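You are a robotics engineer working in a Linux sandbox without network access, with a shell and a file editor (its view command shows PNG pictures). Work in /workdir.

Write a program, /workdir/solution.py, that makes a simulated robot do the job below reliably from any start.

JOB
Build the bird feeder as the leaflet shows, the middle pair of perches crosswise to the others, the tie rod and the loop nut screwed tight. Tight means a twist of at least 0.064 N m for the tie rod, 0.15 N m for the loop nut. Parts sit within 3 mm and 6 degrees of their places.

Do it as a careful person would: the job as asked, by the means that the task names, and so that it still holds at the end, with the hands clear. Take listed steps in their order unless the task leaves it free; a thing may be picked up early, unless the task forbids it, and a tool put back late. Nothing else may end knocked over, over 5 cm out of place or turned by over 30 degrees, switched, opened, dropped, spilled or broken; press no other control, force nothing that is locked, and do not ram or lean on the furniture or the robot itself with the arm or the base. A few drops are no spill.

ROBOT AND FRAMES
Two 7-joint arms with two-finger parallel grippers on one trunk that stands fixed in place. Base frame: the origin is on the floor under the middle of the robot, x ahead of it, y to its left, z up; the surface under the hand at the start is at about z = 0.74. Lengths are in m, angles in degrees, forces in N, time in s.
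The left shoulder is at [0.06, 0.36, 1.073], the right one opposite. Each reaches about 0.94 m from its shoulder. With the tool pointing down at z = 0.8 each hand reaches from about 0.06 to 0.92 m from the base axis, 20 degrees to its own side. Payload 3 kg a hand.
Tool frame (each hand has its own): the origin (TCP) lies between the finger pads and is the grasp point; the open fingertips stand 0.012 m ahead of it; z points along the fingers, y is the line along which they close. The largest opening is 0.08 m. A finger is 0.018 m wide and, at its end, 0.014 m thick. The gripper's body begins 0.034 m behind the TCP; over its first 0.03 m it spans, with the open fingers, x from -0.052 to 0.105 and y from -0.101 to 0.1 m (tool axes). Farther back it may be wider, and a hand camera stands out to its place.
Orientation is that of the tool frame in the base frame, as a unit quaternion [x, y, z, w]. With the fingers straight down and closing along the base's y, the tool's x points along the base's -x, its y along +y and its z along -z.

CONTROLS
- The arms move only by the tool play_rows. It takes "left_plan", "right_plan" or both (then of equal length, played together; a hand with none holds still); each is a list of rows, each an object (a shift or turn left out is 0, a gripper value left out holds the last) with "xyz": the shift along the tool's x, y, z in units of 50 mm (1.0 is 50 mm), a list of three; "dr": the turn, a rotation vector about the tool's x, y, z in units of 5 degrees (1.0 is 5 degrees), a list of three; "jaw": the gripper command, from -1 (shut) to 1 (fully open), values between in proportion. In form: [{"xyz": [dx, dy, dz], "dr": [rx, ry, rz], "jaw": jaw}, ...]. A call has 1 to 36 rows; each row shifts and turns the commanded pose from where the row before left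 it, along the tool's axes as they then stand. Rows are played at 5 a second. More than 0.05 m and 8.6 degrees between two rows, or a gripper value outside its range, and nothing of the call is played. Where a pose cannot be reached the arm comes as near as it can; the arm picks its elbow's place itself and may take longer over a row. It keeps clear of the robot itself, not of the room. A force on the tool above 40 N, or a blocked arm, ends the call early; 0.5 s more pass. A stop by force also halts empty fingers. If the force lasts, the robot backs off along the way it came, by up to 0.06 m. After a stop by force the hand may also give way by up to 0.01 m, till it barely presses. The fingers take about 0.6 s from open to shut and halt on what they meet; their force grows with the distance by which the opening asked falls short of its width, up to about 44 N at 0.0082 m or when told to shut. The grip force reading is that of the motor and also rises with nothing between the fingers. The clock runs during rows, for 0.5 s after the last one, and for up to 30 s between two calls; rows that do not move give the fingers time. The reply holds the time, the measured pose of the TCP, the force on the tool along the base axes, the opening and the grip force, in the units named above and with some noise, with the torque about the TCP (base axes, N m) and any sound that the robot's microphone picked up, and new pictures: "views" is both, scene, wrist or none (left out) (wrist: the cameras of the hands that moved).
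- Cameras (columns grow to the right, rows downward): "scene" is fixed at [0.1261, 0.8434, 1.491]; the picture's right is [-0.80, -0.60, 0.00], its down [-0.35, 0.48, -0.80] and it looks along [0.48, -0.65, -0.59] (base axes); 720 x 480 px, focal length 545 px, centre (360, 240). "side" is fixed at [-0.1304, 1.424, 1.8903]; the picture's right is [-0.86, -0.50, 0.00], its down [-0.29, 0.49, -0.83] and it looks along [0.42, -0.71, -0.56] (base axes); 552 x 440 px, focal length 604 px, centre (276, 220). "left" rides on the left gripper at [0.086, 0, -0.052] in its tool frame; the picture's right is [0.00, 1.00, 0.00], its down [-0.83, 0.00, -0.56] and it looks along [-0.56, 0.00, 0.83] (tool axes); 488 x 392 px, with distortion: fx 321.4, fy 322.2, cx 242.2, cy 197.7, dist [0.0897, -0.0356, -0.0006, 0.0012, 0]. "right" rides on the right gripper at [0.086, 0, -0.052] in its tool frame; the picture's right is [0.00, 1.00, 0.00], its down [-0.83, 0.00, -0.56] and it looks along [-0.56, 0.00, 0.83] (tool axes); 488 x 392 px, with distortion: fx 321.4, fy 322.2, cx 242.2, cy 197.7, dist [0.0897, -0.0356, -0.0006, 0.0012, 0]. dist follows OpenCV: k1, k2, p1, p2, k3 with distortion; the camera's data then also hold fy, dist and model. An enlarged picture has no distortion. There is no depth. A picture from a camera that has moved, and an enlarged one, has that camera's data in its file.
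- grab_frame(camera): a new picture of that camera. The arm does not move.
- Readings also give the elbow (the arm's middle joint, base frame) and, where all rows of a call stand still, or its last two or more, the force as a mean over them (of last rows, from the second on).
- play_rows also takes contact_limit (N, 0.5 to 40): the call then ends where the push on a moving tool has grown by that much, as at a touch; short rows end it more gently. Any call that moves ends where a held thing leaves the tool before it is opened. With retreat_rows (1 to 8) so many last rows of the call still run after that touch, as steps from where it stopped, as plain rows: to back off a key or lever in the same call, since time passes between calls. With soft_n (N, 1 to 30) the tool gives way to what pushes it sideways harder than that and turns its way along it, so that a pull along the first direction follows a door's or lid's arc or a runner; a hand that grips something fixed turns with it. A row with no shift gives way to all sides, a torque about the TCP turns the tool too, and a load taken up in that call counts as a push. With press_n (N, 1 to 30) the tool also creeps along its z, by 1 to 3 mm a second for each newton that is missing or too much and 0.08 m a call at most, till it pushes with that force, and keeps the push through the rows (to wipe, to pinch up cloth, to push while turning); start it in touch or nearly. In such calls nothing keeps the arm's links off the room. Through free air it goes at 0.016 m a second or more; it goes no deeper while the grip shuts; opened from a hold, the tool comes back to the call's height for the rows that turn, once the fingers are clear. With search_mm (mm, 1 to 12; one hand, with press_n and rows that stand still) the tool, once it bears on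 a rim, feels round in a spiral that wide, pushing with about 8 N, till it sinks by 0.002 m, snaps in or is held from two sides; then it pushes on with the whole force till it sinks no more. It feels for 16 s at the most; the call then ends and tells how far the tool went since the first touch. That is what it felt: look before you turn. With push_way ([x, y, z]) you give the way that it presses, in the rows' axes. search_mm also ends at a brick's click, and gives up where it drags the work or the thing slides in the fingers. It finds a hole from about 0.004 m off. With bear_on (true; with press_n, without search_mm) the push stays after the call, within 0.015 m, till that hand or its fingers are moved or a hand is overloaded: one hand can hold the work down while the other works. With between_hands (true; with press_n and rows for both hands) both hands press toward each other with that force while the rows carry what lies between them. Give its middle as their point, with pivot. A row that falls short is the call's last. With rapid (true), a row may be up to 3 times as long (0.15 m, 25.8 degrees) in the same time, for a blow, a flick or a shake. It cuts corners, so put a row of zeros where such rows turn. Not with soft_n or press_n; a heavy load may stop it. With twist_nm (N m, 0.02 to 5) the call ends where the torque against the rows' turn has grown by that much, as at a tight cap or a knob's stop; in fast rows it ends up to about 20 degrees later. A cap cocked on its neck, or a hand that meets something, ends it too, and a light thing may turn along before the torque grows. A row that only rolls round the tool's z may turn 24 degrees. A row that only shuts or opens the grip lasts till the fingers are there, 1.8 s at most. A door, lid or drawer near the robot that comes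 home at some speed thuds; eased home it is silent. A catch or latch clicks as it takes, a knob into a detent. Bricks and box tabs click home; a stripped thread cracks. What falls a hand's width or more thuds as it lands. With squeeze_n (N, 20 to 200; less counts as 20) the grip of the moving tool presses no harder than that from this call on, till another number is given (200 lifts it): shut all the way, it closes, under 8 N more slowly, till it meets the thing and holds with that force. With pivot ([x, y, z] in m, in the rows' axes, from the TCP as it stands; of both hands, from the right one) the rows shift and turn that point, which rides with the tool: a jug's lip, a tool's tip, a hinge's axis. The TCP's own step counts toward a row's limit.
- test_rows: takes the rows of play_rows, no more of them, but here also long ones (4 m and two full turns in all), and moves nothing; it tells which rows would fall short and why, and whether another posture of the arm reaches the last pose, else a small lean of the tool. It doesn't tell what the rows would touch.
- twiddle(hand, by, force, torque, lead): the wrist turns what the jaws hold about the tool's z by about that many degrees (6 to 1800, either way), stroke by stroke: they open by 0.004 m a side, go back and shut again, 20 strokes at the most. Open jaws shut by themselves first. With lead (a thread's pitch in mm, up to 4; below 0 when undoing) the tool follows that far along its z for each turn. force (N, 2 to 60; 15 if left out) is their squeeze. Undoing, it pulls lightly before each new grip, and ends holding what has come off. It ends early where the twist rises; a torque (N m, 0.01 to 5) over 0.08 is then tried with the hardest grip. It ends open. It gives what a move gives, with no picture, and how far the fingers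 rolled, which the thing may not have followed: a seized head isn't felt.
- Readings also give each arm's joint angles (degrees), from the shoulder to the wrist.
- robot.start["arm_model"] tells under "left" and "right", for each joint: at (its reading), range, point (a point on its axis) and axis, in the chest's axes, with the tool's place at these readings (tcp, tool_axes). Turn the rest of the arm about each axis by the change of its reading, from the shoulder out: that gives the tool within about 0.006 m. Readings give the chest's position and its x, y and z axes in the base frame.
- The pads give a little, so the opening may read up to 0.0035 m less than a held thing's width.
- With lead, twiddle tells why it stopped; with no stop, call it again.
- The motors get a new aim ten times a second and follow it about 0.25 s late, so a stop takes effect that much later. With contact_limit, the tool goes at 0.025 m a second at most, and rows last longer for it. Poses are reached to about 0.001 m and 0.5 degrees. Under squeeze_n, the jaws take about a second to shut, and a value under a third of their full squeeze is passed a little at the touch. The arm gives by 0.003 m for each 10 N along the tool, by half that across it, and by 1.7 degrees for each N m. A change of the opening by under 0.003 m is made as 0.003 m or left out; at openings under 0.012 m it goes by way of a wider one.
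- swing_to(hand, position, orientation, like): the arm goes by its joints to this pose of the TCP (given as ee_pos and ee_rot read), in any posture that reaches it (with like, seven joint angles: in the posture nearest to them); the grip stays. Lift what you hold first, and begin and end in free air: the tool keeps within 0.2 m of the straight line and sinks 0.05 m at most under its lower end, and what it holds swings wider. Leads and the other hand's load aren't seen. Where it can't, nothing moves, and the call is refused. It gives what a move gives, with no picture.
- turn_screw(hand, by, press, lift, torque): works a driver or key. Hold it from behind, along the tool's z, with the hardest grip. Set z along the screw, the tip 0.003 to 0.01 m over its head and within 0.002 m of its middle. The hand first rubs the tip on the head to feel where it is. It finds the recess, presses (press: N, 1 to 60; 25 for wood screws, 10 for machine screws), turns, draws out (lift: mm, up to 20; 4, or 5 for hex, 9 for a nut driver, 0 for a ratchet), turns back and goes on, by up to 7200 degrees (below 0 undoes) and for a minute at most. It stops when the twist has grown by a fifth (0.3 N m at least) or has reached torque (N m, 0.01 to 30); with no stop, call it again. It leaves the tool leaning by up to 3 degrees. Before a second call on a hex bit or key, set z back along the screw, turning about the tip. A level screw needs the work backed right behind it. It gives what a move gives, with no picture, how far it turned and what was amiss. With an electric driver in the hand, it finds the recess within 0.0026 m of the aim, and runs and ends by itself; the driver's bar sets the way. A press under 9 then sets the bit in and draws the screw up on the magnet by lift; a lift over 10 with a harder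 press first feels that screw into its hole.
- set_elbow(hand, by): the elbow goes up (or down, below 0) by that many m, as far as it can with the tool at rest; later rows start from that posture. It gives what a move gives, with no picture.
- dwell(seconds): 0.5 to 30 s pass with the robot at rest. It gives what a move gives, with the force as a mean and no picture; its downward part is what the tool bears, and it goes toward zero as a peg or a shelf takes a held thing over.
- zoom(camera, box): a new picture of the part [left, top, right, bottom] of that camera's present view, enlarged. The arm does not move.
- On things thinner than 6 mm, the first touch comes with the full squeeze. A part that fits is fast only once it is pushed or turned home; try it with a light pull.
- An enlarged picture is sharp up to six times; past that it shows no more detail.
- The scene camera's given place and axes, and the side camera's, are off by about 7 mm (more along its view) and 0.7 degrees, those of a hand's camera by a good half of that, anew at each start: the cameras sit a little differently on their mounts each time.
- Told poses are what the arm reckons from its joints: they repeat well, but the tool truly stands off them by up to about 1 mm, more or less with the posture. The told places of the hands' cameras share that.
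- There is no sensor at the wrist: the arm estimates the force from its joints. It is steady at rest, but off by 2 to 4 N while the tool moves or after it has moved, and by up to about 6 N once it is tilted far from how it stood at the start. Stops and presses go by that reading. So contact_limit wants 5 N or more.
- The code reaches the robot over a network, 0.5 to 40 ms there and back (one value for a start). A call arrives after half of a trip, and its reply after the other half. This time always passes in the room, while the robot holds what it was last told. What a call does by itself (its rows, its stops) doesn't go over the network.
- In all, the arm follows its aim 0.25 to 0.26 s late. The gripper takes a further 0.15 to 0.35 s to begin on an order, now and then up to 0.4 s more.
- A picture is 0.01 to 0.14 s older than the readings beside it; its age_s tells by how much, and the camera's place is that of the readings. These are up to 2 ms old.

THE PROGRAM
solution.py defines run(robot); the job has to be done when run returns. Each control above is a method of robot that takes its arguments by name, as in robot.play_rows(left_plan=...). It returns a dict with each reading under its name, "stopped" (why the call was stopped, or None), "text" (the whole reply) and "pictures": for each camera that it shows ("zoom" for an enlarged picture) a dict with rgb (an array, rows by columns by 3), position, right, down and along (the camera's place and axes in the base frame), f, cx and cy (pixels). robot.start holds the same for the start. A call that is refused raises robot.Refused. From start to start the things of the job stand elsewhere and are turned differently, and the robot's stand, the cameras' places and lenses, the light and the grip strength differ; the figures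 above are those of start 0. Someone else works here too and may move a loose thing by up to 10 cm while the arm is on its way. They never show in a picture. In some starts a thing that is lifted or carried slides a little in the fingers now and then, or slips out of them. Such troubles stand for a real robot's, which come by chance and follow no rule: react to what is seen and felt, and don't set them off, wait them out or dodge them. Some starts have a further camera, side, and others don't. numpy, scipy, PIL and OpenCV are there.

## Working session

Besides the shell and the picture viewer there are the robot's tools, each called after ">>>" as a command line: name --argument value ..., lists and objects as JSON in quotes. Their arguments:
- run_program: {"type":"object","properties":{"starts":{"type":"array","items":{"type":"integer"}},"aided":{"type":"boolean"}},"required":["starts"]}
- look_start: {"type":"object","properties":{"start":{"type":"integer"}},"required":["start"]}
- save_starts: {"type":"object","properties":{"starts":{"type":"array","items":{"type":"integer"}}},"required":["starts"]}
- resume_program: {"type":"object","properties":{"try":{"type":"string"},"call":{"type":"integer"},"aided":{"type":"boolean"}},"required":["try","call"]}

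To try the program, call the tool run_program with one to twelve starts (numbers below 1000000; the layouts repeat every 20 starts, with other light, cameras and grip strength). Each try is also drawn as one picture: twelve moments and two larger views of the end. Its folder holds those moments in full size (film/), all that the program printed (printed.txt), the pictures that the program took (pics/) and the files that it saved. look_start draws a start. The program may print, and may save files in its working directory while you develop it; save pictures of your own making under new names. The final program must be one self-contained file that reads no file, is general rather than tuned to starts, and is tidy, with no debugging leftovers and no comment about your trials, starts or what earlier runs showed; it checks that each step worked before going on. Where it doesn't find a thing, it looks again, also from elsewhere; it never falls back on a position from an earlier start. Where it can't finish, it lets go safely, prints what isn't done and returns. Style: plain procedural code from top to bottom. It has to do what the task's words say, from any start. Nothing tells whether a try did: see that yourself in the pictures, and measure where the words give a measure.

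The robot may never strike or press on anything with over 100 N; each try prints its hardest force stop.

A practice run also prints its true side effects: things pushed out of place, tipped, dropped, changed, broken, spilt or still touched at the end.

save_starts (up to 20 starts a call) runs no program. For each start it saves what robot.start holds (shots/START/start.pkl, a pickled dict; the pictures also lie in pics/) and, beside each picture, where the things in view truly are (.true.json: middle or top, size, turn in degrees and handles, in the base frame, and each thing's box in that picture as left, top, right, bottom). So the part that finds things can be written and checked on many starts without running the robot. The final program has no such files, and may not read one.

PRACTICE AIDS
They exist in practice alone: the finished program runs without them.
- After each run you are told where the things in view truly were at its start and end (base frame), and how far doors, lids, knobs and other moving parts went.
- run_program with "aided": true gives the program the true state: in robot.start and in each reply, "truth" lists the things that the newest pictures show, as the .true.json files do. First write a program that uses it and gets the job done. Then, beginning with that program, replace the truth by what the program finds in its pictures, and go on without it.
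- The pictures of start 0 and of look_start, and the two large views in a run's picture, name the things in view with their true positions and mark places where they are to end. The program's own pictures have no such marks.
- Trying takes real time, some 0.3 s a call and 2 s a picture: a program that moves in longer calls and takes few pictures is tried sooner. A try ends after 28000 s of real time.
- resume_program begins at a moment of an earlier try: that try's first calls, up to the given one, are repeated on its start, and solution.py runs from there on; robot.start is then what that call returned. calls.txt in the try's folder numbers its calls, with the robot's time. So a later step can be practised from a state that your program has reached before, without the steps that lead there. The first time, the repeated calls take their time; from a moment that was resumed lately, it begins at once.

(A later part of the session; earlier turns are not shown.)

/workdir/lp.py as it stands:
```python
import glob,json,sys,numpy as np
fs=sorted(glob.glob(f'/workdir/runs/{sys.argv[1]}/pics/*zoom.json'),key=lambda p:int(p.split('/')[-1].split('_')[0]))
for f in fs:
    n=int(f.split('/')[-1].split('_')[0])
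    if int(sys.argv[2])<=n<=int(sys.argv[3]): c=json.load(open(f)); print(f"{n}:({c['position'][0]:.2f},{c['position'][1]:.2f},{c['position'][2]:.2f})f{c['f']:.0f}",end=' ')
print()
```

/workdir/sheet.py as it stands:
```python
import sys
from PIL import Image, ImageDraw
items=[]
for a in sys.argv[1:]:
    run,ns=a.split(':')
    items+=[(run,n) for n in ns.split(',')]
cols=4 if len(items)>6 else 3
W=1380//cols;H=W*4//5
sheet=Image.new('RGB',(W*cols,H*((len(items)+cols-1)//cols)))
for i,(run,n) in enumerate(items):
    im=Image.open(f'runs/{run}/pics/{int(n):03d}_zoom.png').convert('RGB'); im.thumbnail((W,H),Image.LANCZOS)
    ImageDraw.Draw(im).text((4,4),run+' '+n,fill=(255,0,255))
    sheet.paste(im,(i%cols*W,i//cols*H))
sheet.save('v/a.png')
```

View /workdir/v/a.png

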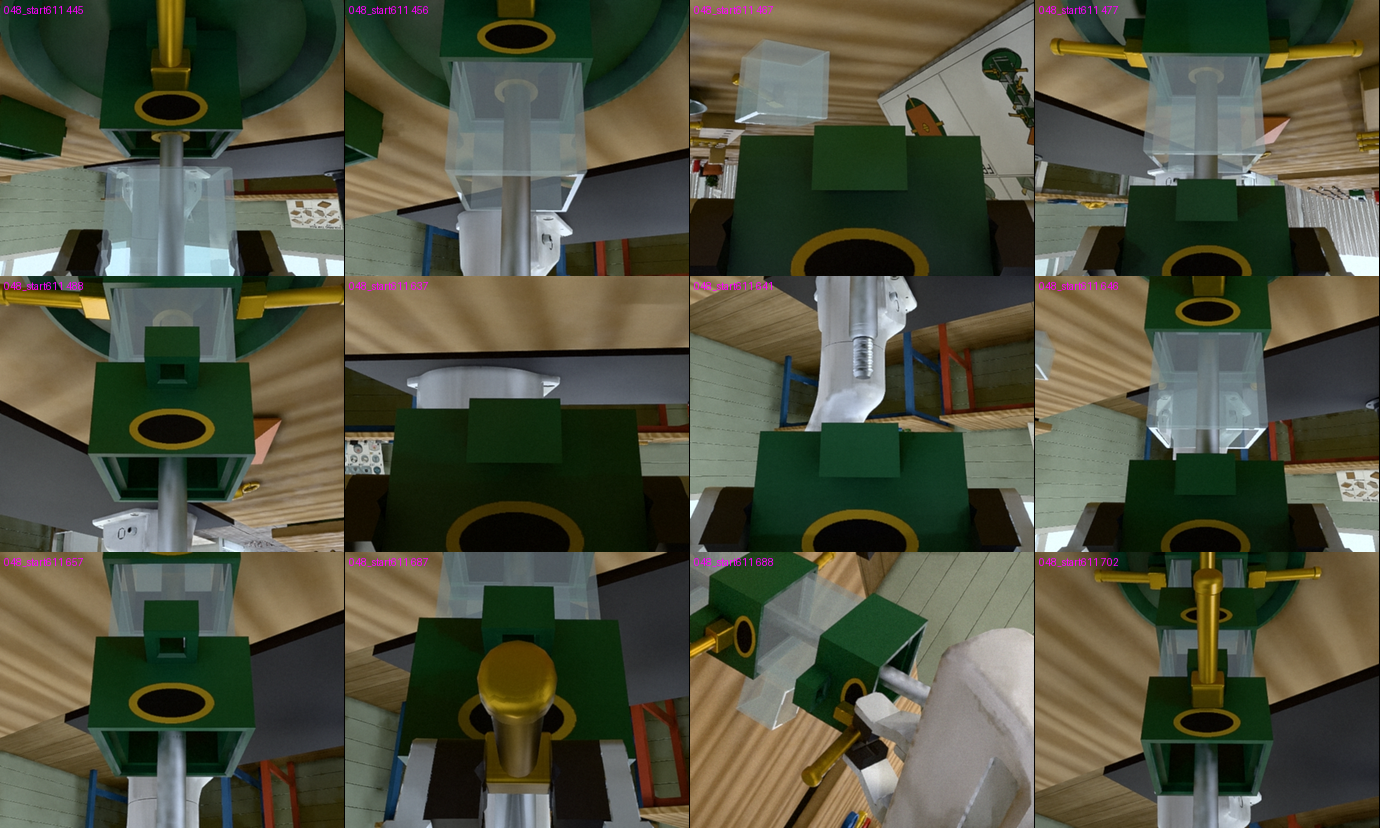

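```bash
cd /workdir && uniq -c runs/048_start615/printed.txt | head -60; ls runs/048_start615/film; python3 lp.py 048_start615 800 1020; cat src/70_handle.py | sed -n 1,265p
```

```text
      1 Fitting the perch: the perch can't be fitted as it was held.
      1 Fitting the block: the block doesn't sit in the fingers as it should.
      2 Going by the last look: the block doesn't sit in the fingers as it should
      1 Fitting the block: the block can't be fitted as it was held.
      1 Fitting the perch: the perch has slipped out of the fingers.
      1 Fitting the block: the block has slipped out of the fingers.
      1 Fitting the tube: the tube has slipped out of the fingers.
     18 Trying another posture: the left arm finds no clear way
      1 Fitting the tube: no tube is to be seen.
      8 Trying another posture: the left arm finds no clear way
      1 Fitting the tube: no tube is to be seen.
      3 Trying another posture: the left arm finds no clear way
      1 Fitting the tube: no tube is to be seen.
      8 Trying another posture: the left arm finds no clear way
      1 Fitting the tube: no tube is to be seen.
     24 Trying another posture: the left arm finds no clear way
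      1 Fitting the tube: no tube can be had in a grip that fits.
     12 Trying another posture: the left arm finds no clear way
      1 Fitting the tube: no tube is to be seen.
      8 Trying another posture: the left arm finds no clear way
      1 Fitting the tube: no tube is to be seen.
      8 Trying another posture: the left arm finds no clear way
      1 Fitting the tube: no tube is to be seen.
     18 Trying another posture: the left arm finds no clear way
      1 Fitting the tube: no tube can be had in a grip that fits.
      1 Fitting the tube: no tube is to be seen.
      4 Trying another posture: the left arm finds no clear way
      1 Fitting the tube: no tube is to be seen.
      1 Stopped, as the tube can't be fitted. Not fitted: tube, roof, nut.
00_0s.png
01_119s.png
02_275s.png
03_541s.png
04_1021s.png
05_1397s.png
06_1913s.png
07_2609s.png
08_3555s.png
09_4150s.png
10_4843s.png
11_5408s.png
802:(0.49,-0.16,0.84)f722 807:(0.48,-0.14,0.84)f820 813:(0.69,-0.11,0.97)f693 814:(0.39,-0.08,1.00)f689 816:(0.68,-0.10,0.97)f674 817:(0.39,-0.08,1.00)f700 819:(0.68,-0.10,0.97)f663 820:(0.39,-0.08,1.00)f695 832:(0.39,-0.08,1.00)f653 833:(0.69,-0.11,1.04)f514 837:(0.47,0.19,0.98)f331 841:(0.44,0.04,0.89)f909 849:(0.44,0.04,0.88)f718 856:(0.47,-0.06,1.17)f725 857:(0.57,0.15,1.14)f852 867:(0.57,0.09,1.11)f579 877:(0.62,0.27,0.99)f331 882:(0.43,0.27,0.84)f650 888:(0.44,0.26,0.84)f754 896:(0.54,0.15,0.98)f633 897:(0.30,-0.12,1.03)f912 899:(0.54,0.15,0.98)f610 900:(0.30,-0.12,1.03)f935 911:(0.53,0.16,1.04)f470 912:(0.30,-0.12,1.03)f867 916:(0.34,0.56,1.05)f331 919:(0.35,0.68,0.84)f643 927:(0.36,0.67,0.84)f554 934:(0.75,0.27,1.18)f331 936:(0.47,0.27,1.18)f331 939:(0.56,0.26,1.21)f331 941:(0.51,0.42,1.21)f331 943:(0.33,0.46,1.24)f331 945:(0.34,0.18,1.24)f331 949:(0.56,-0.26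,1.21)f331 951:(0.51,-0.42,1.21)f331 953:(0.33,-0.46,1.24)f331 955:(0.34,-0.18,1.24)f331 958:(0.56,0.26,1.21)f331 960:(0.51,0.42,1.21)f331 962:(0.33,0.46,1.24)f331 964:(0.34,0.18,1.24)f331 967:(0.56,-0.26,1.21)f331 969:(0.51,-0.42,1.21)f331 971:(0.33,-0.46,1.24)f331 973:(0.34,-0.18,1.24)f331 976:(0.66,0.70,1.02)f331 978:(0.81,0.83,1.18)f331 981:(0.80,0.26,1.21)f331 983:(0.68,0.59,1.21)f331 985:(0.34,0.50,1.24)f331 987:(0.38,0.31,1.21)f331 990:(0.56,-0.26,1.21)f331 992:(0.51,-0.42,1.21)f331 994:(0.33,-0.46,1.24)f331 996:(0.34,-0.18,1.24)f331 1018:(0.18,0.28,1.00)f331 1020:(0.40,0.35,1.20)f331 
# ---------------------------------------------------------------- taking parts, putting them down, handing them over

MIDDLE = np.array([0.45, 0.0, TABLE])       # of the part of the table that both hands reach
MEETING_SPOTS = [(x, y, TABLE + z) for x, z in ((0.42, 0.17), (0.58, 0.17), (0.4, 0.32), (0.56, 0.42))
                 for y in (-0.2, 0.0, 0.2)]


def approach(place, grip):
    """The tool's poses on the way to a grip, from where it takes a last look."""
    end = place @ grip["pose"]
    return [shift(z=0.055) @ end @ shift(z=-0.03), shift(z=0.04) @ end, shift(z=0.02) @ end, end]


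def troubles_at(hand, place):
    """How often something has gone wrong with a hand's tool at about this pose."""
    apart = [difference(place, tried) for name, tried in STATE["troubles"] if name == hand]
    return sum(distance < 0.015 and angle < 20 for distance, angle in apart)


def find_ways(hand, kind, places, grips, tree, path_to=approach, margin=0.003):
    """The ways in which a hand can have a part at one of some places in one of some grips, the easiest first.

    Ways that have gone wrong twice are left out.
    """
    ways = []
    for opening in sorted({grip["opening"] for grip in grips}):
        options = [{"hand": hand, "grip": grip, "number": number, "place": place @ symmetry}
                   for grip in grips if grip["opening"] == opening
                   for number, place in enumerate(places) for symmetry in SYMMETRIES[kind]]
        paths = [path_to(option["place"], option["grip"]) for option in options]
        for cost, k, first in workable(hand, paths, hand_boxes(opening), tree, margin):
            troubles = troubles_at(hand, paths[k][-1])
            if troubles < 2:
                ways.append({**options[k], "cost": cost + troubles, "posture": first})
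    return sorted(ways, key=cost_of)


def cost_of(way):
    return way["cost"]


def best_of_each_grip(ways):
    return list({(way["hand"], id(way["grip"])): way for way in ways[::-1]}.values())


def ways_to_take(thing, hand, grips, margin=0.002):
    return find_ways(hand, thing["kind"], [thing["pose"]], grips, surroundings(), margin=margin)


def ways_to_move(thing):
    """For each hand and grip the easiest way to pick a part up, if need be with barely open fingers."""
    usual = FITTING[thing["kind"]] + CARRYING[thing["kind"]]
    narrow = [{**grip, "opening": grip["width"] + 7 * MM} for grip in usual + PICKING.get(thing["kind"], [])]
    ways = []
    for grips in (usual, narrow):
        ways = ways or [way for hand in HANDS for way in ways_to_take(thing, hand, grips, 0.0005)]
    return sorted(best_of_each_grip(sorted(ways, key=cost_of)), key=cost_of)


def present_grip(thing):
    return {**thing["grip"], "pose": inverse(thing["hold"])}


def sharpen(robot, hand, thing):
    """Measures a loose part from where the hand is about to take it; it may turn out to lie another way."""
    view = photograph(robot, hand, corners_of([thing]))
    views, seen, fits = thing.get("views", []) + [view], thing["pose"], []
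    tries = [(seen, (4, 4, 1.2, 1, 1, 4), 0.0), (seen, (6, 6, 6, 7, 7, 7), 0.06)]
    tries += [(rival, (5, 5, 3, 3, 3, 7), 0.08) for rival in thing.pop("rivals", [])]
    for guess, spread, doubt in [(seen, (2, 2, 0.3, 1, 1, 0.01), 0.0)] if thing.get("standing") else tries:
        thing["pose"] = guess
        frame = guess if thing.get("standing") else shift(*middle_of(thing["kind"], guess))
        motion, share = measure(views, [thing], frame, spread, 10)
        fits.append((share - doubt, motion @ guess))
        if max(fit[0] for fit in fits) > 0.7:
            break
    share, thing["pose"] = max(fits, key=lambda fit: fit[0])
    if min(share, share_shown([view], [thing])) < SEEN:
        STATE["misleading"] += thing.get("views", [])
        raise Hitch(f"the {thing['kind']} isn't where it was seen")
    thing["views"] = views[:2]


def measure_hold(views, thing):
    """Finds how a part sits in the fingers, which it may have slid or swung in."""
    frame, first = tool_pose(thing["hand"]), thing["first hold"]
    swing = np.degrees(0.003 / SHAPES[thing["kind"]]["radius"])
    close, wide = (1.5, 0.5, 1.5, 0.5, min(swing, 3), 0.7), (5, 1, 5, 2, min(4 * swing, 10), 3)
    slips = [shift(*-length * unit(frame[2, :3] * (1, 0, 1))) for length in (0.008, 0.015)]
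    slips += [shift(z=0.005) @ turn("y", angle) @ shift(z=-0.005) for angle in (12, -12, 24, -24, 40, -40)]
    tries = [(np.eye(4), close, 4, 0.0, 0.6), (np.eye(4), wide, 14, 0.05, 0.5)]
    fits = []
    for slip, spread, search, doubt, enough in tries + [(slip, wide, 10, 0.12, 0.6) for slip in slips]:
        thing["pose"] = frame @ slip @ first
        motion, share = measure(views, [thing], frame, spread, search)
        fits.append((share - doubt, inverse(frame) @ motion @ thing["pose"], doubt))
        if max(fit[0] for fit in fits) > enough and (doubt or difference(motion @ frame, frame)[0] < 0.003):
            break
    share, hold, doubt = max(fits, key=lambda fit: fit[0])
    if share >= SEEN:
        thing.update({"hold": hold, "first hold": hold if doubt else first})
    thing["pose"] = frame @ thing["hold"]
    if share < SEEN:
        raise Hitch(f"the {thing['kind']} doesn't sit in the fingers as it should")


def look_at_hold(robot, thing):
    """Measures how a part sits in the fingers; tells whether the hand's camera could make that out."""
    try:
        measure_hold([photograph(robot, thing["hand"], corners_of([thing]))], thing)
    except Hitch as hitch:
        print("Going by the last look:", hitch)
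        return False
    return True


def grasp(robot, hand, thing, grip):
    shut(robot, hand, 36)
    if not -0.005 < gap(hand) - grip["width"] < 0.003 or gap(hand) < 0.0015:
        set_opening(robot, hand, grip["opening"])
        raise Hitch(f"the fingers have missed the {thing['kind']}")
    thing.update(hand=hand, grip=grip, width=gap(hand), standing=False, views=[])
    thing["hold"] = thing["first hold"] = inverse(grip["pose"])
    note(STATE["now"])


def way_out(robot, hand):
    """Takes a hand back, turned as it is, along the way by which it came in among the things."""
    while STATE.get(("way out", hand)):
        glide(robot, hand, pose(STATE["way out", hand].pop(0)[:3, 3], tool_pose(hand)[:3, :3]), 0.008)


def reach_for(robot, thing, way):
    """Brings the open fingers round a part; gives False if a last look calls for another way."""
    hand, grip = way["hand"], way["grip"]
    thing["pose"] = way["place"]
    STATE["troubles"].append((hand, way["place"] @ grip["pose"]))
    set_opening(robot, hand, grip["opening"])
    travel(robot, hand, way["posture"])
    sharpen(robot, hand, thing)
    path = approach(thing["pose"], grip)
    distance, angle = difference(path[0], tool_pose(hand))
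    room = hand_room(np.array(path), hand_boxes(grip["opening"]), surroundings()).min()
    if distance > 0.02 or angle > 12 or room < 0.0003:
        return False
    STATE["way out", hand] = [path[1], path[0]]
    if not (glide(robot, hand, path[1], 0.012) and feel_to(robot, hand, path[-1])):
        raise Hitch(f"the hand can't get to the {thing['kind']}")
    settle(robot, hand, path[-1], 0.0007)
    return True


def take(robot, thing, way):
    """Picks a part up, and off the tie rod if it is on that; gives False if a last look calls for another way."""
    if not reach_for(robot, thing, way):
        return False
    hand = way["hand"]
    grasp(robot, hand, thing, way["grip"])
    STATE["troubles"].pop()
    rise = TABLE + ROD_TOP + 0.025 - thing["pose"][2, 3] if thing.pop("on rod", False) else 0.08
    STATE["way out", hand] = [shift(z=rise) @ tool_pose(hand)]
    way_out(robot, hand)
    return True


def look_again(robot, thing):
    """Measures a loose part from a second side as well, which tells how high it lies and how it leans."""
    middle = middle_of(thing["kind"], thing["pose"])
    sharpen(robot, look_at(robot, free_hands(middle), middle, (0.2, 0.27), (-10, 5), away_from=thing["views"]), thing)


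def beyond_reach(point):
    """How far a point on the table lies beyond where a hand reaches with ease."""
    return max(min(np.linalg.norm((point - STATE["arm", hand]["points"][0])[:2]) for hand in HANDS) - 0.75, 0)


def ways_to_nudge(thing):
    """Ways in which a hand's shut fingers can come down beside a part and push it to a freer or nearer spot."""
    kind, tree, cloud = thing["kind"], surroundings(thing), cloud_of([thing])[1:]
    foot, back = shift(*middle_of(kind, thing["pose"])[:2], cloud[:, 2].min() + 0.014), SHAPES[kind]["radius"] + 0.024
    stops = [(-back, 0.09), (-back, 0.0), (0.035 - back, 0.0), (0.07 - back, 0.0), (0.07 - back, 0.09)]
    paths, merits = [], []
    for way in quarters(24):
        room = [min(tree.query(cloud + length * way[:3, 0])[0].min(), FAR) for length in (0, 0.02, 0.05)]
        end = apply(foot @ way, (0.05, 0, 0))
        nearer = beyond_reach(foot[:3, 3]) - beyond_reach(end)
        if min(room[1:]) >= min(room[0] - 0.0015, 0.002) and end[0] > 0.25 and nearer >= 0:
            paths += [[foot @ way @ shift(along, aside, up) @ tool(yaw, tilt) for along, up in stops]
                      for aside in (0, 0.008, -0.008) for yaw in range(0, 360, 90) for tilt in (0, 20, -20, 45, -45)]
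            merits += [2 * room[-1] / FAR + 100 * nearer] * (len(paths) - len(merits))
    return [{"hand": hand, "posture": first, "path": paths[k], "cost": cost - merits[k]}
            for hand in HANDS for cost, k, first in workable(hand, paths, hand_boxes(0.0), tree, 0.0005, 300)]


def nudge(robot, thing):
    """Pushes a part that lies too cramped or too far out for any grip along the table; tells whether it could."""
    ways = ways_to_nudge(thing)
    if not ways:
        return False
    way = travel_to_first(robot, sorted(ways, key=cost_of))
    hand, path = way["hand"], way["path"]
    shut(robot, hand, 20)
    if feel_to(robot, hand, path[1]):
        feel_to(robot, hand, path[3], limit=7.0)
    STATE["way out", hand] = [shift(z=0.09) @ tool_pose(hand)]
    way_out(robot, hand)
    thing.update(pose=shift(*0.6 * (path[3] - path[1])[:3, 3]) @ thing["pose"], views=[])
    return True


def free_places(thing, near, rest, spots=6):
    """Poses in which a part could lie in some way on about so many open spots of the table, near a point."""
    kind, tree = thing["kind"], cKDTree(surroundings(thing).data[:, :2])
    grid = np.stack(np.meshgrid(np.arange(0.28, 0.8, 0.02), np.arange(-0.6, 0.6, 0.02)), -1).reshape(-1, 2)
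    room = tree.query(grid)[0] - min(SHAPES[kind]["radius"], 0.05)
    merit = np.minimum(room, 0.08) - 0.25 * np.linalg.norm(grid - near[:2], axis=1)
    beyond = [STATE["area"].find_simplex(grid + 0.015 * way[:2, 0]) < 0 for way in quarters(4)]
    merit[(room < 0.008) | np.any(beyond, 0)] = -np.inf
    places = []
    while np.isfinite(merit.max()) and len(places) < 8 * spots:
        spot = grid[merit.argmax()]
        merit[np.linalg.norm(grid - spot, axis=1) < 0.07] = -np.inf
        turned = [shift(*spot) @ way @ shift(*-middle_of(kind, rest)[:2]) @ rest for way in quarters(8)]
        places += [place for place in turned if tree.query(apply(place, SHAPES[kind]["cloud"])[:, :2])[0].min() > 0.008]
    return places


def ways_to_put(thing, near, places=()):
    """Ways to lay a held part on the table: at one of some places, else near a point, best the right way up."""
    hand, kind, grips = thing["hand"], thing["kind"], [present_grip(thing)]
    as_held = rests(kind, *(pose(rotation=(tool(0, tilt) @ thing["hold"])[:3, :3]) for tilt in (0, -25)))
    ways = find_ways(hand, kind, places, grips, surroundings(), margin=0.001)
    for rest in RESTS[kind] + [shift(z=height) @ rest for height in (0.002, 0.015) for rest in as_held]:
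        ways = ways or find_ways(hand, kind, free_places(thing, near, rest), grips, surroundings(), margin=0.001)
    return ways


def hold_aside(robot, hand):
    """Takes a held part out of the other hand's way, if it can be to low over an open spot of the table."""
    side = 1 if hand == "left" else -1
    ways = [way for way in ways_to_put(held_by(hand), MIDDLE + (0, 0.5 * side, 0))
            if side * (way["place"] - last_built("dish")["pose"])[1, 3] > 0.18]
    travel_to_first(robot, ways[:3] + [{"hand": hand, "posture": STATE["home", hand]}])


def put_down(robot, hand, places=()):
    """Lays the held part on the table, best at one of some places; a hanging tie rod is handed over for that."""
    thing = held_by(hand)
    if thing["grip"] is FITTING["rod"][0]:
        hand_over(robot, hand, righting_grips("rod"))
        hand = other(hand)
    look_at_hold(robot, thing)
    ways = ways_to_put(thing, (tool_pose(hand)[:3, 3] + MIDDLE) / 2, places)
    if not ways:
        raise Hitch(f"there is no way to put the {thing['kind']} down")
    way = travel_to_first(robot, ways)
    path = approach(way["place"], way["grip"])
    STATE["way out", hand] = [path[1], path[0]]
    glide(robot, hand, path[2], 0.01)
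    feel_to(robot, hand, shift(z=0.001) @ path[-1], 0.003)
    release(robot, hand)
    thing["score"] = 0.5
    way_out(robot, hand)
```

```bash
cd /workdir && cat src/45_moves.py; cat src/42_arms.py
```

```text
# ---------------------------------------------------------------- moving the robot

class Hitch(Exception):
    """A step didn't work; the step is tried again from a new look."""


class NoRoute(Hitch):
    """An arm can't be swung to a posture."""


def other(hand):
    return HANDS[hand == "left"]


def tool_pose(hand):
    return pose(STATE["now"][hand + "_ee_pos"], Rotation.from_quat(STATE["now"][hand + "_ee_rot"]).as_matrix())


def posture(hand):
    return np.radians(STATE["now"][hand + "_joint angles"])


def gap(hand):
    return STATE["now"][hand + "_finger_gap"]


def push(hand):
    """The force with which the tool bears down."""
    return STATE["now"][hand + "_ft_force"][2]


def held_by(hand):
    return next((thing for thing in STATE["things"] if thing.get("hand") == hand), None)


def note(reply):
    """Keeps a reply's readings, and the places of the things in the hands."""
    STATE["now"] = reply
    for thing in filter(None, map(held_by, HANDS)):
        thing["pose"] = tool_pose(thing["hand"]) @ thing["hold"]
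    return reply


def play(robot, hand, rows, **options):
    try:
        return note(robot.play_rows(**{hand + "_plan": rows}, **options))
    except robot.Refused as refusal:
        raise Hitch(f"a move was refused: {refusal}")


def check_grip(robot, hand):
    """Raises a hitch if a held part has slid or slipped out; near the tie rod the fingers may have shut on that."""
    thing, tip = held_by(hand), tool_pose(hand)[:3, 3]
    gone = "left the tool" in (STATE["now"]["stopped"] or "") or gap(hand) < 0.002
    if not thing or not gone and gap(hand) > thing["width"] - 0.004:
        return
    thing["width"] = gap(hand)
    rod = cloud_of(part for part in things_of("rod") if part.get("built"))
    if not gone and np.linalg.norm(rod - tip, axis=1).min() > 0.025:
        raise Hitch(f"the {thing['kind']} has slid in the fingers")
    release(robot, hand)
    forget(thing)
    STATE["astray"] = True
    raise Hitch(f"the {thing['kind']} has slipped out of the fingers")


def release(robot, hand):
    thing = held_by(hand)
    thing["hand"] = None
    set_opening(robot, hand, thing["grip"]["opening"])


def set_opening(robot, hand, opening):
    if abs(gap(hand) - opening) > 0.002:
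        play(robot, hand, [{"jaw": float(opening / 0.04 - 1)}])


def shut(robot, hand, squeeze):
    play(robot, hand, [{"jaw": -1.0}], squeeze_n=squeeze)


def glide(robot, hand, target, pace=0.02, **options):
    """Moves the tool straight to a pose, by pace (m) a row; tells whether it got there."""
    start = tool_pose(hand)
    distance, angle = difference(start, target)
    count = int(max(distance / pace, angle / min(7.0, 500 * pace))) + 1
    poses = [between(start, target, k / count) for k in range(count + 1)]
    steps = [inverse(a) @ b for a, b in zip(poses, poses[1:])]
    rows = [{"xyz": (step[:3, 3] / 0.05).tolist(), "dr": (np.degrees(rotation_vector(step[:3, :3])) / 5).tolist()}
            for step in steps]
    for first in range(0, count, 36):
        reply = play(robot, hand, rows[first:first + 36], **options)
        check_grip(robot, hand)
        if reply["stopped"]:
            return False
    distance, angle = difference(tool_pose(hand), target)
    return distance < 0.004 and angle < 2.5


def feel_to(robot, hand, target, pace=0.004, limit=9.0):
    """Glides slowly, and stops at a touch; the force is only an estimate, so the touch has to repeat."""
    last = None
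    for _ in range(5):
        if glide(robot, hand, target, pace, contact_limit=limit):
            return True
        if last is not None and difference(last, tool_pose(hand))[0] < 0.0012:
            break
        last = tool_pose(hand)
    return False


def settle(robot, hand, target, within=0.00025):
    """Takes up what is left of the way to a pose."""
    for _ in range(3):
        distance, angle = difference(tool_pose(hand), target)
        if distance < within and angle < 1000 * within:
            break
        glide(robot, hand, target, 0.004)


def swing(robot, hand, goal):
    """Swings an arm to a posture; tells whether the robot has taken that way."""
    for joints in stages(hand, posture(hand), goal) if held_by(hand) else [goal]:
        target, start = chain(hand, joints[None])[0][0], posture(hand)
        try:
            reply = note(robot.swing_to(hand=hand, position=target[:3, 3].tolist(), like=np.degrees(joints).tolist(),
                                        orientation=Rotation.from_matrix(target[:3, :3]).as_quat().tolist()))
        except robot.Refused:
            STATE["refused"].append((hand, start, goal))
            return False
        STATE["trail", hand] = STATE["trail", hand][-14:] + [start, joints]
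        check_grip(robot, hand)
        if difference(tool_pose(hand), target)[0] > 0.01:
            raise Hitch(f"a swing fell short: {reply['stopped']}")
    return True


def swing_there(robot, hand, goal):
    """Takes an arm to a posture by a clear route, and by another one where the robot refuses a swing."""
    thing, idle = held_by(hand), other(hand)
    boxes = hand_boxes(gap(hand)) + ([part_box(thing["kind"], thing["hold"])] if thing else [])
    tree = surroundings(extra=np.concatenate([arm_cloud(idle, posture(idle), gap(idle)),
                                              cloud_of(filter(None, [held_by(idle)]))]))
    STATE["refused"] = []
    for _ in range(5):
        route = find_route(hand, posture(hand), goal, boxes, tree)
        if route is None:
            break
        if all(swing(robot, hand, stop) for stop in route):
            return
    raise NoRoute(f"the {hand} arm finds no clear way")


def park(robot, hand):
    if not held_by(hand) and np.abs(posture(hand) - STATE["home", hand]).max() > 0.1:
        swing_there(robot, hand, STATE["home", hand])


def travel(robot, hand, goal):
    """Takes an arm to a posture, with the other arm parked unless that holds something."""
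    park(robot, other(hand))
    swing_there(robot, hand, goal)


def travel_to_first(robot, ways):
    """Takes an arm to the posture of the first of a few ways that it can get to; gives that way."""
    for way in ways[:4]:
        try:
            travel(robot, way["hand"], way["posture"])
            return way
        except NoRoute as hitch:
            print("Trying another posture:", hitch)
    raise Hitch("no arm can be brought there")


def detour(hand, goal):
    """A cost for the way from the present posture."""
    return 0.15 * np.abs(goal - posture(hand)).max()


# ---------------------------------------------------------------- the arms' kinematics and their room to move

FAR = 0.025         # clearances are counted up to this
RANDOM = np.random.default_rng(0)
BALL = unit(RANDOM.normal(size=(70, 3)))


def set_up_arms(start):
    chest = pose(start["chest position"], Rotation.from_matrix(np.array(start["chest axes"]).T).as_matrix())
    for hand in HANDS:
        model = start["arm_model"][hand]
        limits = np.radians(model["range"]) + np.radians([5, -5])
        limits[5, 0] = max(limits[5, 0], 0.0)
        STATE["arm", hand] = {
            "at": np.radians(model["at"]), "limits": limits, "points": apply(chest, model["point"]),
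            "axes": unit(np.array(model["axis"]) @ chest[:3, :3].T),
            "tool": chest @ pose(model["tcp"], Rotation.from_matrix(np.array(model["tool_axes"]).T).as_matrix())}


def chain(hand, postures):
    """For each posture the tool's pose, and each joint's axis and a point on it."""
    arm = STATE["arm", hand]
    frames = np.tile(np.eye(4), (len(postures), 1, 1))
    axes, points = np.zeros((2, len(postures), 7, 3))
    for k, (axis, point) in enumerate(zip(arm["axes"], arm["points"])):
        axes[:, k], points[:, k] = frames[:, :3, :3] @ axis, frames[:, :3, :3] @ point + frames[:, :3, 3]
        angle, cross = (postures[:, k] - arm["at"][k])[:, None, None], np.cross(np.eye(3), axis)
        step = np.tile(np.eye(4), (len(postures), 1, 1))
        step[:, :3, :3] += np.sin(angle) * cross + (1 - np.cos(angle)) * (cross @ cross)
        step[:, :3, 3] = point - step[:, :3, :3] @ point
        frames = frames @ step
    return frames @ arm["tool"], axes, points


def strain(hand, postures):
    """How near each joint is to the ends of its range, from -1 to 1."""
    limits = STATE["arm", hand]["limits"]
    return (postures - limits.mean(1)) / (np.ptp(limits, axis=1) / 2)


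def awkwardness(hand, postures):
    relative = strain(hand, postures)
    return np.sum(relative ** 6, -1) + 0.6 * relative[..., 2] ** 2 + 0.6 * relative[..., 0] ** 2


def solve(hand, targets, seeds, easing=0):
    """Postures near the seeds that reach the targets, eased away from the joints' ends, and which of them do."""
    postures, limits = np.array(seeds), STATE["arm", hand]["limits"]
    for count in range(easing + 14):
        tools, axes, points = chain(hand, postures)
        error = np.hstack([targets[:, :3, 3] - tools[:, :3, 3],
                           0.3 * rotation_vector(targets[:, :3, :3] @ tools[:, :3, :3].transpose(0, 2, 1))])
        reached = np.abs(error).max(1) < 2e-4
        if count >= easing and reached.all():
            break
        motion = np.concatenate([np.cross(axes, tools[:, None, :3, 3] - points), 0.3 * axes], 2)
        relative = strain(hand, postures)
        pull = -(0.5 * relative ** 5 + [0.1, 0, 0.1, 0, 0.03, 0, 0] * relative) * (count < easing)
        free = motion * np.where(np.abs(relative) > 0.999, 0.1, 1.0)[..., None]
        wanted = error - np.einsum("nji,nj->ni", motion, pull)
        damped = motion.transpose(0, 2, 1) @ free + 1e-4 * np.eye(6)
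        step = pull + (free @ np.linalg.solve(damped, wanted[..., None]))[..., 0]
        step *= np.minimum(1, 0.5 / np.maximum(np.abs(step).max(1, keepdims=True), 1e-9))
        postures = np.clip(postures + step, *limits.T)
    return postures, reached


def arm_balls(hand, postures):
    """The middles and radii of balls that hold the arm's links."""
    tools, axes, points = chain(hand, postures)
    elbow, wrist, across, flange = points[:, 3], points[:, 4], axes[:, 5], -tools[:, :3, 2]
    forearm = axes[:, 4] * np.sign(np.sum(axes[:, 4] * (elbow - wrist), 1, keepdims=True))
    middles = [(points[:, 1] + points[:, 2]) / 2, points[:, 2], elbow, points[:, 6] + 0.06 * flange,
               points[:, 6] + 0.12 * flange, wrist + 0.06 * across, wrist - 0.06 * across,
               wrist + 0.085 * across, wrist + 0.055 * forearm + 0.07 * across,
               wrist + 0.11 * forearm + 0.05 * across, wrist + 0.11 * forearm - 0.05 * across,
               *(wrist + length * forearm for length in (0, 0.2, 0.28, 0.36)),
               elbow + 0.055 * axes[:, 3], elbow - 0.055 * axes[:, 3]]
    return np.stack(middles, 1), np.array([0.08, 0.08, 0.08, 0.05, 0.05] + [0.06] * 7 + [0.07] * 5)


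def cloud_of(things):
    return np.concatenate([np.zeros((1, 3))] + [apply(t["pose"], SHAPES[t["kind"]]["cloud"]) for t in things])


def arm_cloud(hand, posture, opening):
    middles, radii = arm_balls(hand, posture[None])
    return np.concatenate([(middles[0, :, None] + radii[:, None, None] * BALL).reshape(-1, 3),
                           apply(chain(hand, posture[None])[0][0], box_points(hand_boxes(opening)))])


def surroundings(*without, extra=None):
    """A search tree of the points on all the things but these and the held ones."""
    things = [t for t in STATE["things"] if not t.get("hand") and not any(t is other for other in without)]
    cloud = cloud_of(things + STATE["shunned"])
    return cKDTree(cloud if extra is None else np.concatenate([cloud, extra]))


def hand_room(tools, boxes, tree, floor=None):
    """For each pose of the tool, how far its boxes stay from the table, the wall and the tree's points."""
    room = np.full(len(tools), FAR)
    for place, half in boxes:
        frames = tools @ place
        extent = np.abs(frames[:, :3, :3]) @ half
        room = np.minimum.reduce([room, frames[:, 2, 3] - extent[:, 2] - (floor or STATE["floor"]),
                                  STATE["wall"] - frames[:, 0, 3] - extent[:, 0]])
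    for place, half in boxes:
        frames, reach = tools @ place, np.linalg.norm(half) + FAR
        near = (room > 0) & np.isfinite(tree.query(frames[:, :3, 3], distance_upper_bound=reach)[0])
        for k in np.flatnonzero(near):
            points = tree.data[tree.query_ball_point(frames[k, :3, 3], reach + 1e-6, return_sorted=False)]
            outside = np.maximum(np.abs((points - frames[k, :3, 3]) @ frames[k, :3, :3]) - half, 0)
            room[k] = min(room[k], np.sqrt(np.einsum("ij,ij->i", outside, outside).min()))
    return room


def arm_room(hand, postures, tree):
    """For each posture, how far the arm's links stay from the table, the wall, the trunk and the tree's points."""
    middles, radii = arm_balls(hand, postures)
    trunk = np.linalg.norm(np.maximum(np.abs(middles[..., :2]) - (0.11, 0.17), 0), axis=-1)
    nearest = tree.query(middles, distance_upper_bound=radii.max() + FAR)[0]
    table, wall = middles[..., 2] - min(STATE["floor"], 0.95), STATE["wall"] - middles[..., 0]
    room = np.minimum.reduce([nearest, trunk, table, wall]) - radii
    return np.minimum(room.min(1), FAR)


def reach_paths(hand, paths, tree):
    """For each path of tool poses the arm's best first posture for going along it, and a cost (inf: no way)."""
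    paths = np.array(paths)
    arm = STATE["arm", hand]
    seeds = np.radians([(0, 0, 0, 110, 0, 80, -45), (0, 0, 0, 110, 0, 80, 70), (0, 0, 0, 110, 0, 80, -160),
                        (0, 10, 50, 110, -70, 80, -45), (0, 10, -50, 110, 70, 80, -45),
                        (0, 10, 40, 110, 90, 70, -120), (0, 10, -40, 110, -90, 70, 30)])
    targets = np.repeat(paths, len(seeds), axis=0)
    postures = np.tile(seeds, (len(paths), 1))
    wrist = targets[:, -1, :3, 3] - 0.2 * targets[:, -1, :3, 2] - arm["points"][0]
    postures[:, 0] = arm["axes"][0, 2] * np.arctan2(wrist[:, 1], wrist[:, 0]) - 0.7 * postures[:, 2]
    costs = np.where(np.linalg.norm(wrist, axis=1) < 0.82, 0.0, np.inf)
    for k in reversed(range(paths.shape[1])):
        live = np.flatnonzero(np.isfinite(costs))
        if len(live):
            postures[live], reached = solve(hand, targets[live, k], postures[live], 26 * (k == paths.shape[1] - 1))
            room = arm_room(hand, postures[live], tree)
            cost = awkwardness(hand, postures[live]) + (1 - room / FAR)
            costs[live] = np.maximum(costs[live], np.where(reached & (room > 0.007), cost, np.inf))
    best = np.arange(len(paths)) * len(seeds) + costs.reshape(len(paths), -1).argmin(1)
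    return postures[best], costs[best]


def workable(hand, paths, boxes, tree, margin=0.003, most=60):
    """The paths along which the hand keeps a margin and the arm can go, as (cost, number, first posture)."""
    if not paths:
        return []
    paths = np.array(paths)
    room = np.full(len(paths), FAR)
    for k in reversed(range(paths.shape[1])):
        live = room >= margin
        room[live] = np.minimum(room[live], hand_room(paths[live, k], boxes, tree))
    numbers = np.flatnonzero(room >= margin)
    if len(numbers) > most:
        numbers = numbers[np.linspace(0, len(numbers) - 1, most).astype(int)]
    if not len(numbers):
        return []
    postures, costs = reach_paths(hand, paths[numbers], tree)
    costs += 0.004 / (room[numbers] + 0.001)
    return [(costs[k], numbers[k], postures[k]) for k in np.argsort(costs) if np.isfinite(costs[k])]


def swing_is_clear(hand, first, last, boxes, tree):
    """Whether the straight way by the joints keeps clear, or at least as clear as its ends are."""
    if any(name == hand and np.abs(np.r_[first - a, last - b]).max() < 0.5
           for name, *ends in STATE["refused"] for a, b in (ends, ends[::-1])):
        return False
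    shares = np.linspace(0, 1, 6 + int(np.abs(last - first).max() / 0.035))
    postures = first + shares[:, None] * (last - first)
    tools = chain(hand, postures)[0]
    line = tools[0, :3, 3] + shares[:, None] * (tools[-1, :3, 3] - tools[0, :3, 3])
    if (np.linalg.norm(tools[:, :3, 3] - line, axis=1).max() > 0.17
            or tools[:, 2, 3].min() < tools[[0, -1], 2, 3].min() - 0.04):
        return False
    gone = np.cumsum(np.r_[0, np.linalg.norm(np.diff(tools[:, :3, 3], axis=0), axis=1)])

    def is_enough(room, wanted):
        least = np.minimum(room[0] + 0.15 * gone, room[-1] + 0.15 * (gone[-1] - gone)) - 0.001
        return bool(np.all(room >= np.minimum(least, wanted)))

    return is_enough(arm_room(hand, postures, tree), 0.01) and is_enough(hand_room(tools, boxes, tree), 0.02)


def stages(hand, first, last):
    """The stops that keep a swing with a part to the straight way; between stops the robot evens out the tilt."""
    shares = np.linspace(0, 1, 11)[:, None]
    ups = chain(hand, first + shares * (last - first))[0][:, 2, :3]
    sway = np.linalg.norm(ups - unit(ups[0] + shares * (ups[-1] - ups[0])), axis=1).max()
    middle = (first + last) / 2
    return stages(hand, first, middle) + stages(hand, middle, last) if sway > 0.05 else [last]


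def waypoints(hand, first, last, count):
    """Postures to go by: with the tool drawn up, back or in from the ends of a way, or so many picked at random."""
    ends = np.array([first, last, (first + last) / 2])
    tools = chain(hand, ends)[0]
    inward = unit((STATE["arm", hand]["points"][0] - tools[:, :3, 3]) * (1, 1, 0))
    picks = [(k, rise * UP + pull * inward[k] - back * tools[k, :3, 2]) for k in range(3) for rise, pull, back in
             ((0.08, 0, 0), (0.2, 0, 0), (0.33, 0, 0), (0.1, 0.12, 0), (0.28, 0.12, 0), (0, 0, 0.08), (0, 0, 0.18))]
    if count:
        picks = [(k % 3, RANDOM.uniform((-0.2, -0.2, 0), (0.2, 0.2, 0.4)) * RANDOM.uniform(0.3, 1))
                 for k in range(count)]
    postures, reached = solve(hand, np.array([shift(*offset) @ tools[k] for k, offset in picks]),
                              [ends[k] for k, _ in picks], 5)
    nudged = ends[np.arange(count) % 2] + RANDOM.normal(0, 0.25, (count, 7))
    return np.vstack([postures[reached], np.clip(nudged, *STATE["arm", hand]["limits"].T)])


def find_route(hand, first, last, boxes, tree):
    """The postures of a clear route of few swings from one posture to another, or None."""
    if swing_is_clear(hand, first, last, boxes, tree):
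        return [last]
    nodes, verdicts = [first, last], {(0, 1): False}
    for count in (0, 10, 20, 30, 40, 60, 60):
        known = [STATE["home", hand], *STATE["trail", hand]] if count == 10 else []
        postures = np.vstack([waypoints(hand, first, last, count), *known])
        nodes += list(postures[(arm_room(hand, postures, tree) > 0.01)
                               & (hand_room(chain(hand, postures)[0], boxes, tree) > 0.015)])
        lengths = np.abs(np.array(nodes)[:, None] - np.array(nodes)).max(2) ** 1.2 + 0.8
        for pair in verdicts:
            lengths[pair] = lengths[pair[::-1]] = lengths[pair] * verdicts[pair]
        for _ in range(40 + 3 * len(nodes)):
            before = dijkstra(lengths, indices=1, return_predecessors=True)[1]
            if before[0] < 0:
                break
            route = [0]
            while route[-1] != 1:
                route.append(before[route[-1]])
            for pair in map(tuple, np.sort(np.column_stack([route[:-1], route[1:]]))):
                if pair not in verdicts:
                    verdicts[pair] = swing_is_clear(hand, nodes[pair[0]], nodes[pair[1]], boxes, tree)
                if not verdicts[pair]:
                    lengths[pair] = lengths[pair[::-1]] = 0
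                    break
            else:
                return [nodes[k] for k in route[1:]]
    return None
```

```bash
cd /workdir && python3 sheet.py 048_start615:916,919,927,934,936,941,943,960,962,976,978,983 && sed -n 912,940p runs/048_start615/calls.txt | cut -c1-260
```

```text
912 1450.0 s swing_to
913 1450.0 s zoom
914 1452.0 s swing_to
915 1452.0 s zoom
916 1454.2 s swing_to
917 1454.2 s zoom
918 1456.5 s swing_to
919 1456.5 s zoom
920 1461.0 s swing_to
921 1465.2 s swing_to
922 1465.2 s zoom
923 1469.4 s swing_to
924 1469.4 s zoom
925 1472.1 s swing_to
926 1472.1 s zoom
927 1473.4 s swing_to
928 1473.4 s zoom
929 1475.4 s swing_to
930 1475.4 s zoom
931 1476.6 s swing_to
932 1476.6 s zoom
933 1479.1 s swing_to
934 1482.0 s swing_to
935 1482.0 s zoom
936 1483.4 s swing_to
937 1483.4 s zoom
938 1485.6 s swing_to
939 1485.6 s zoom
940 1488.0 s swing_to
```

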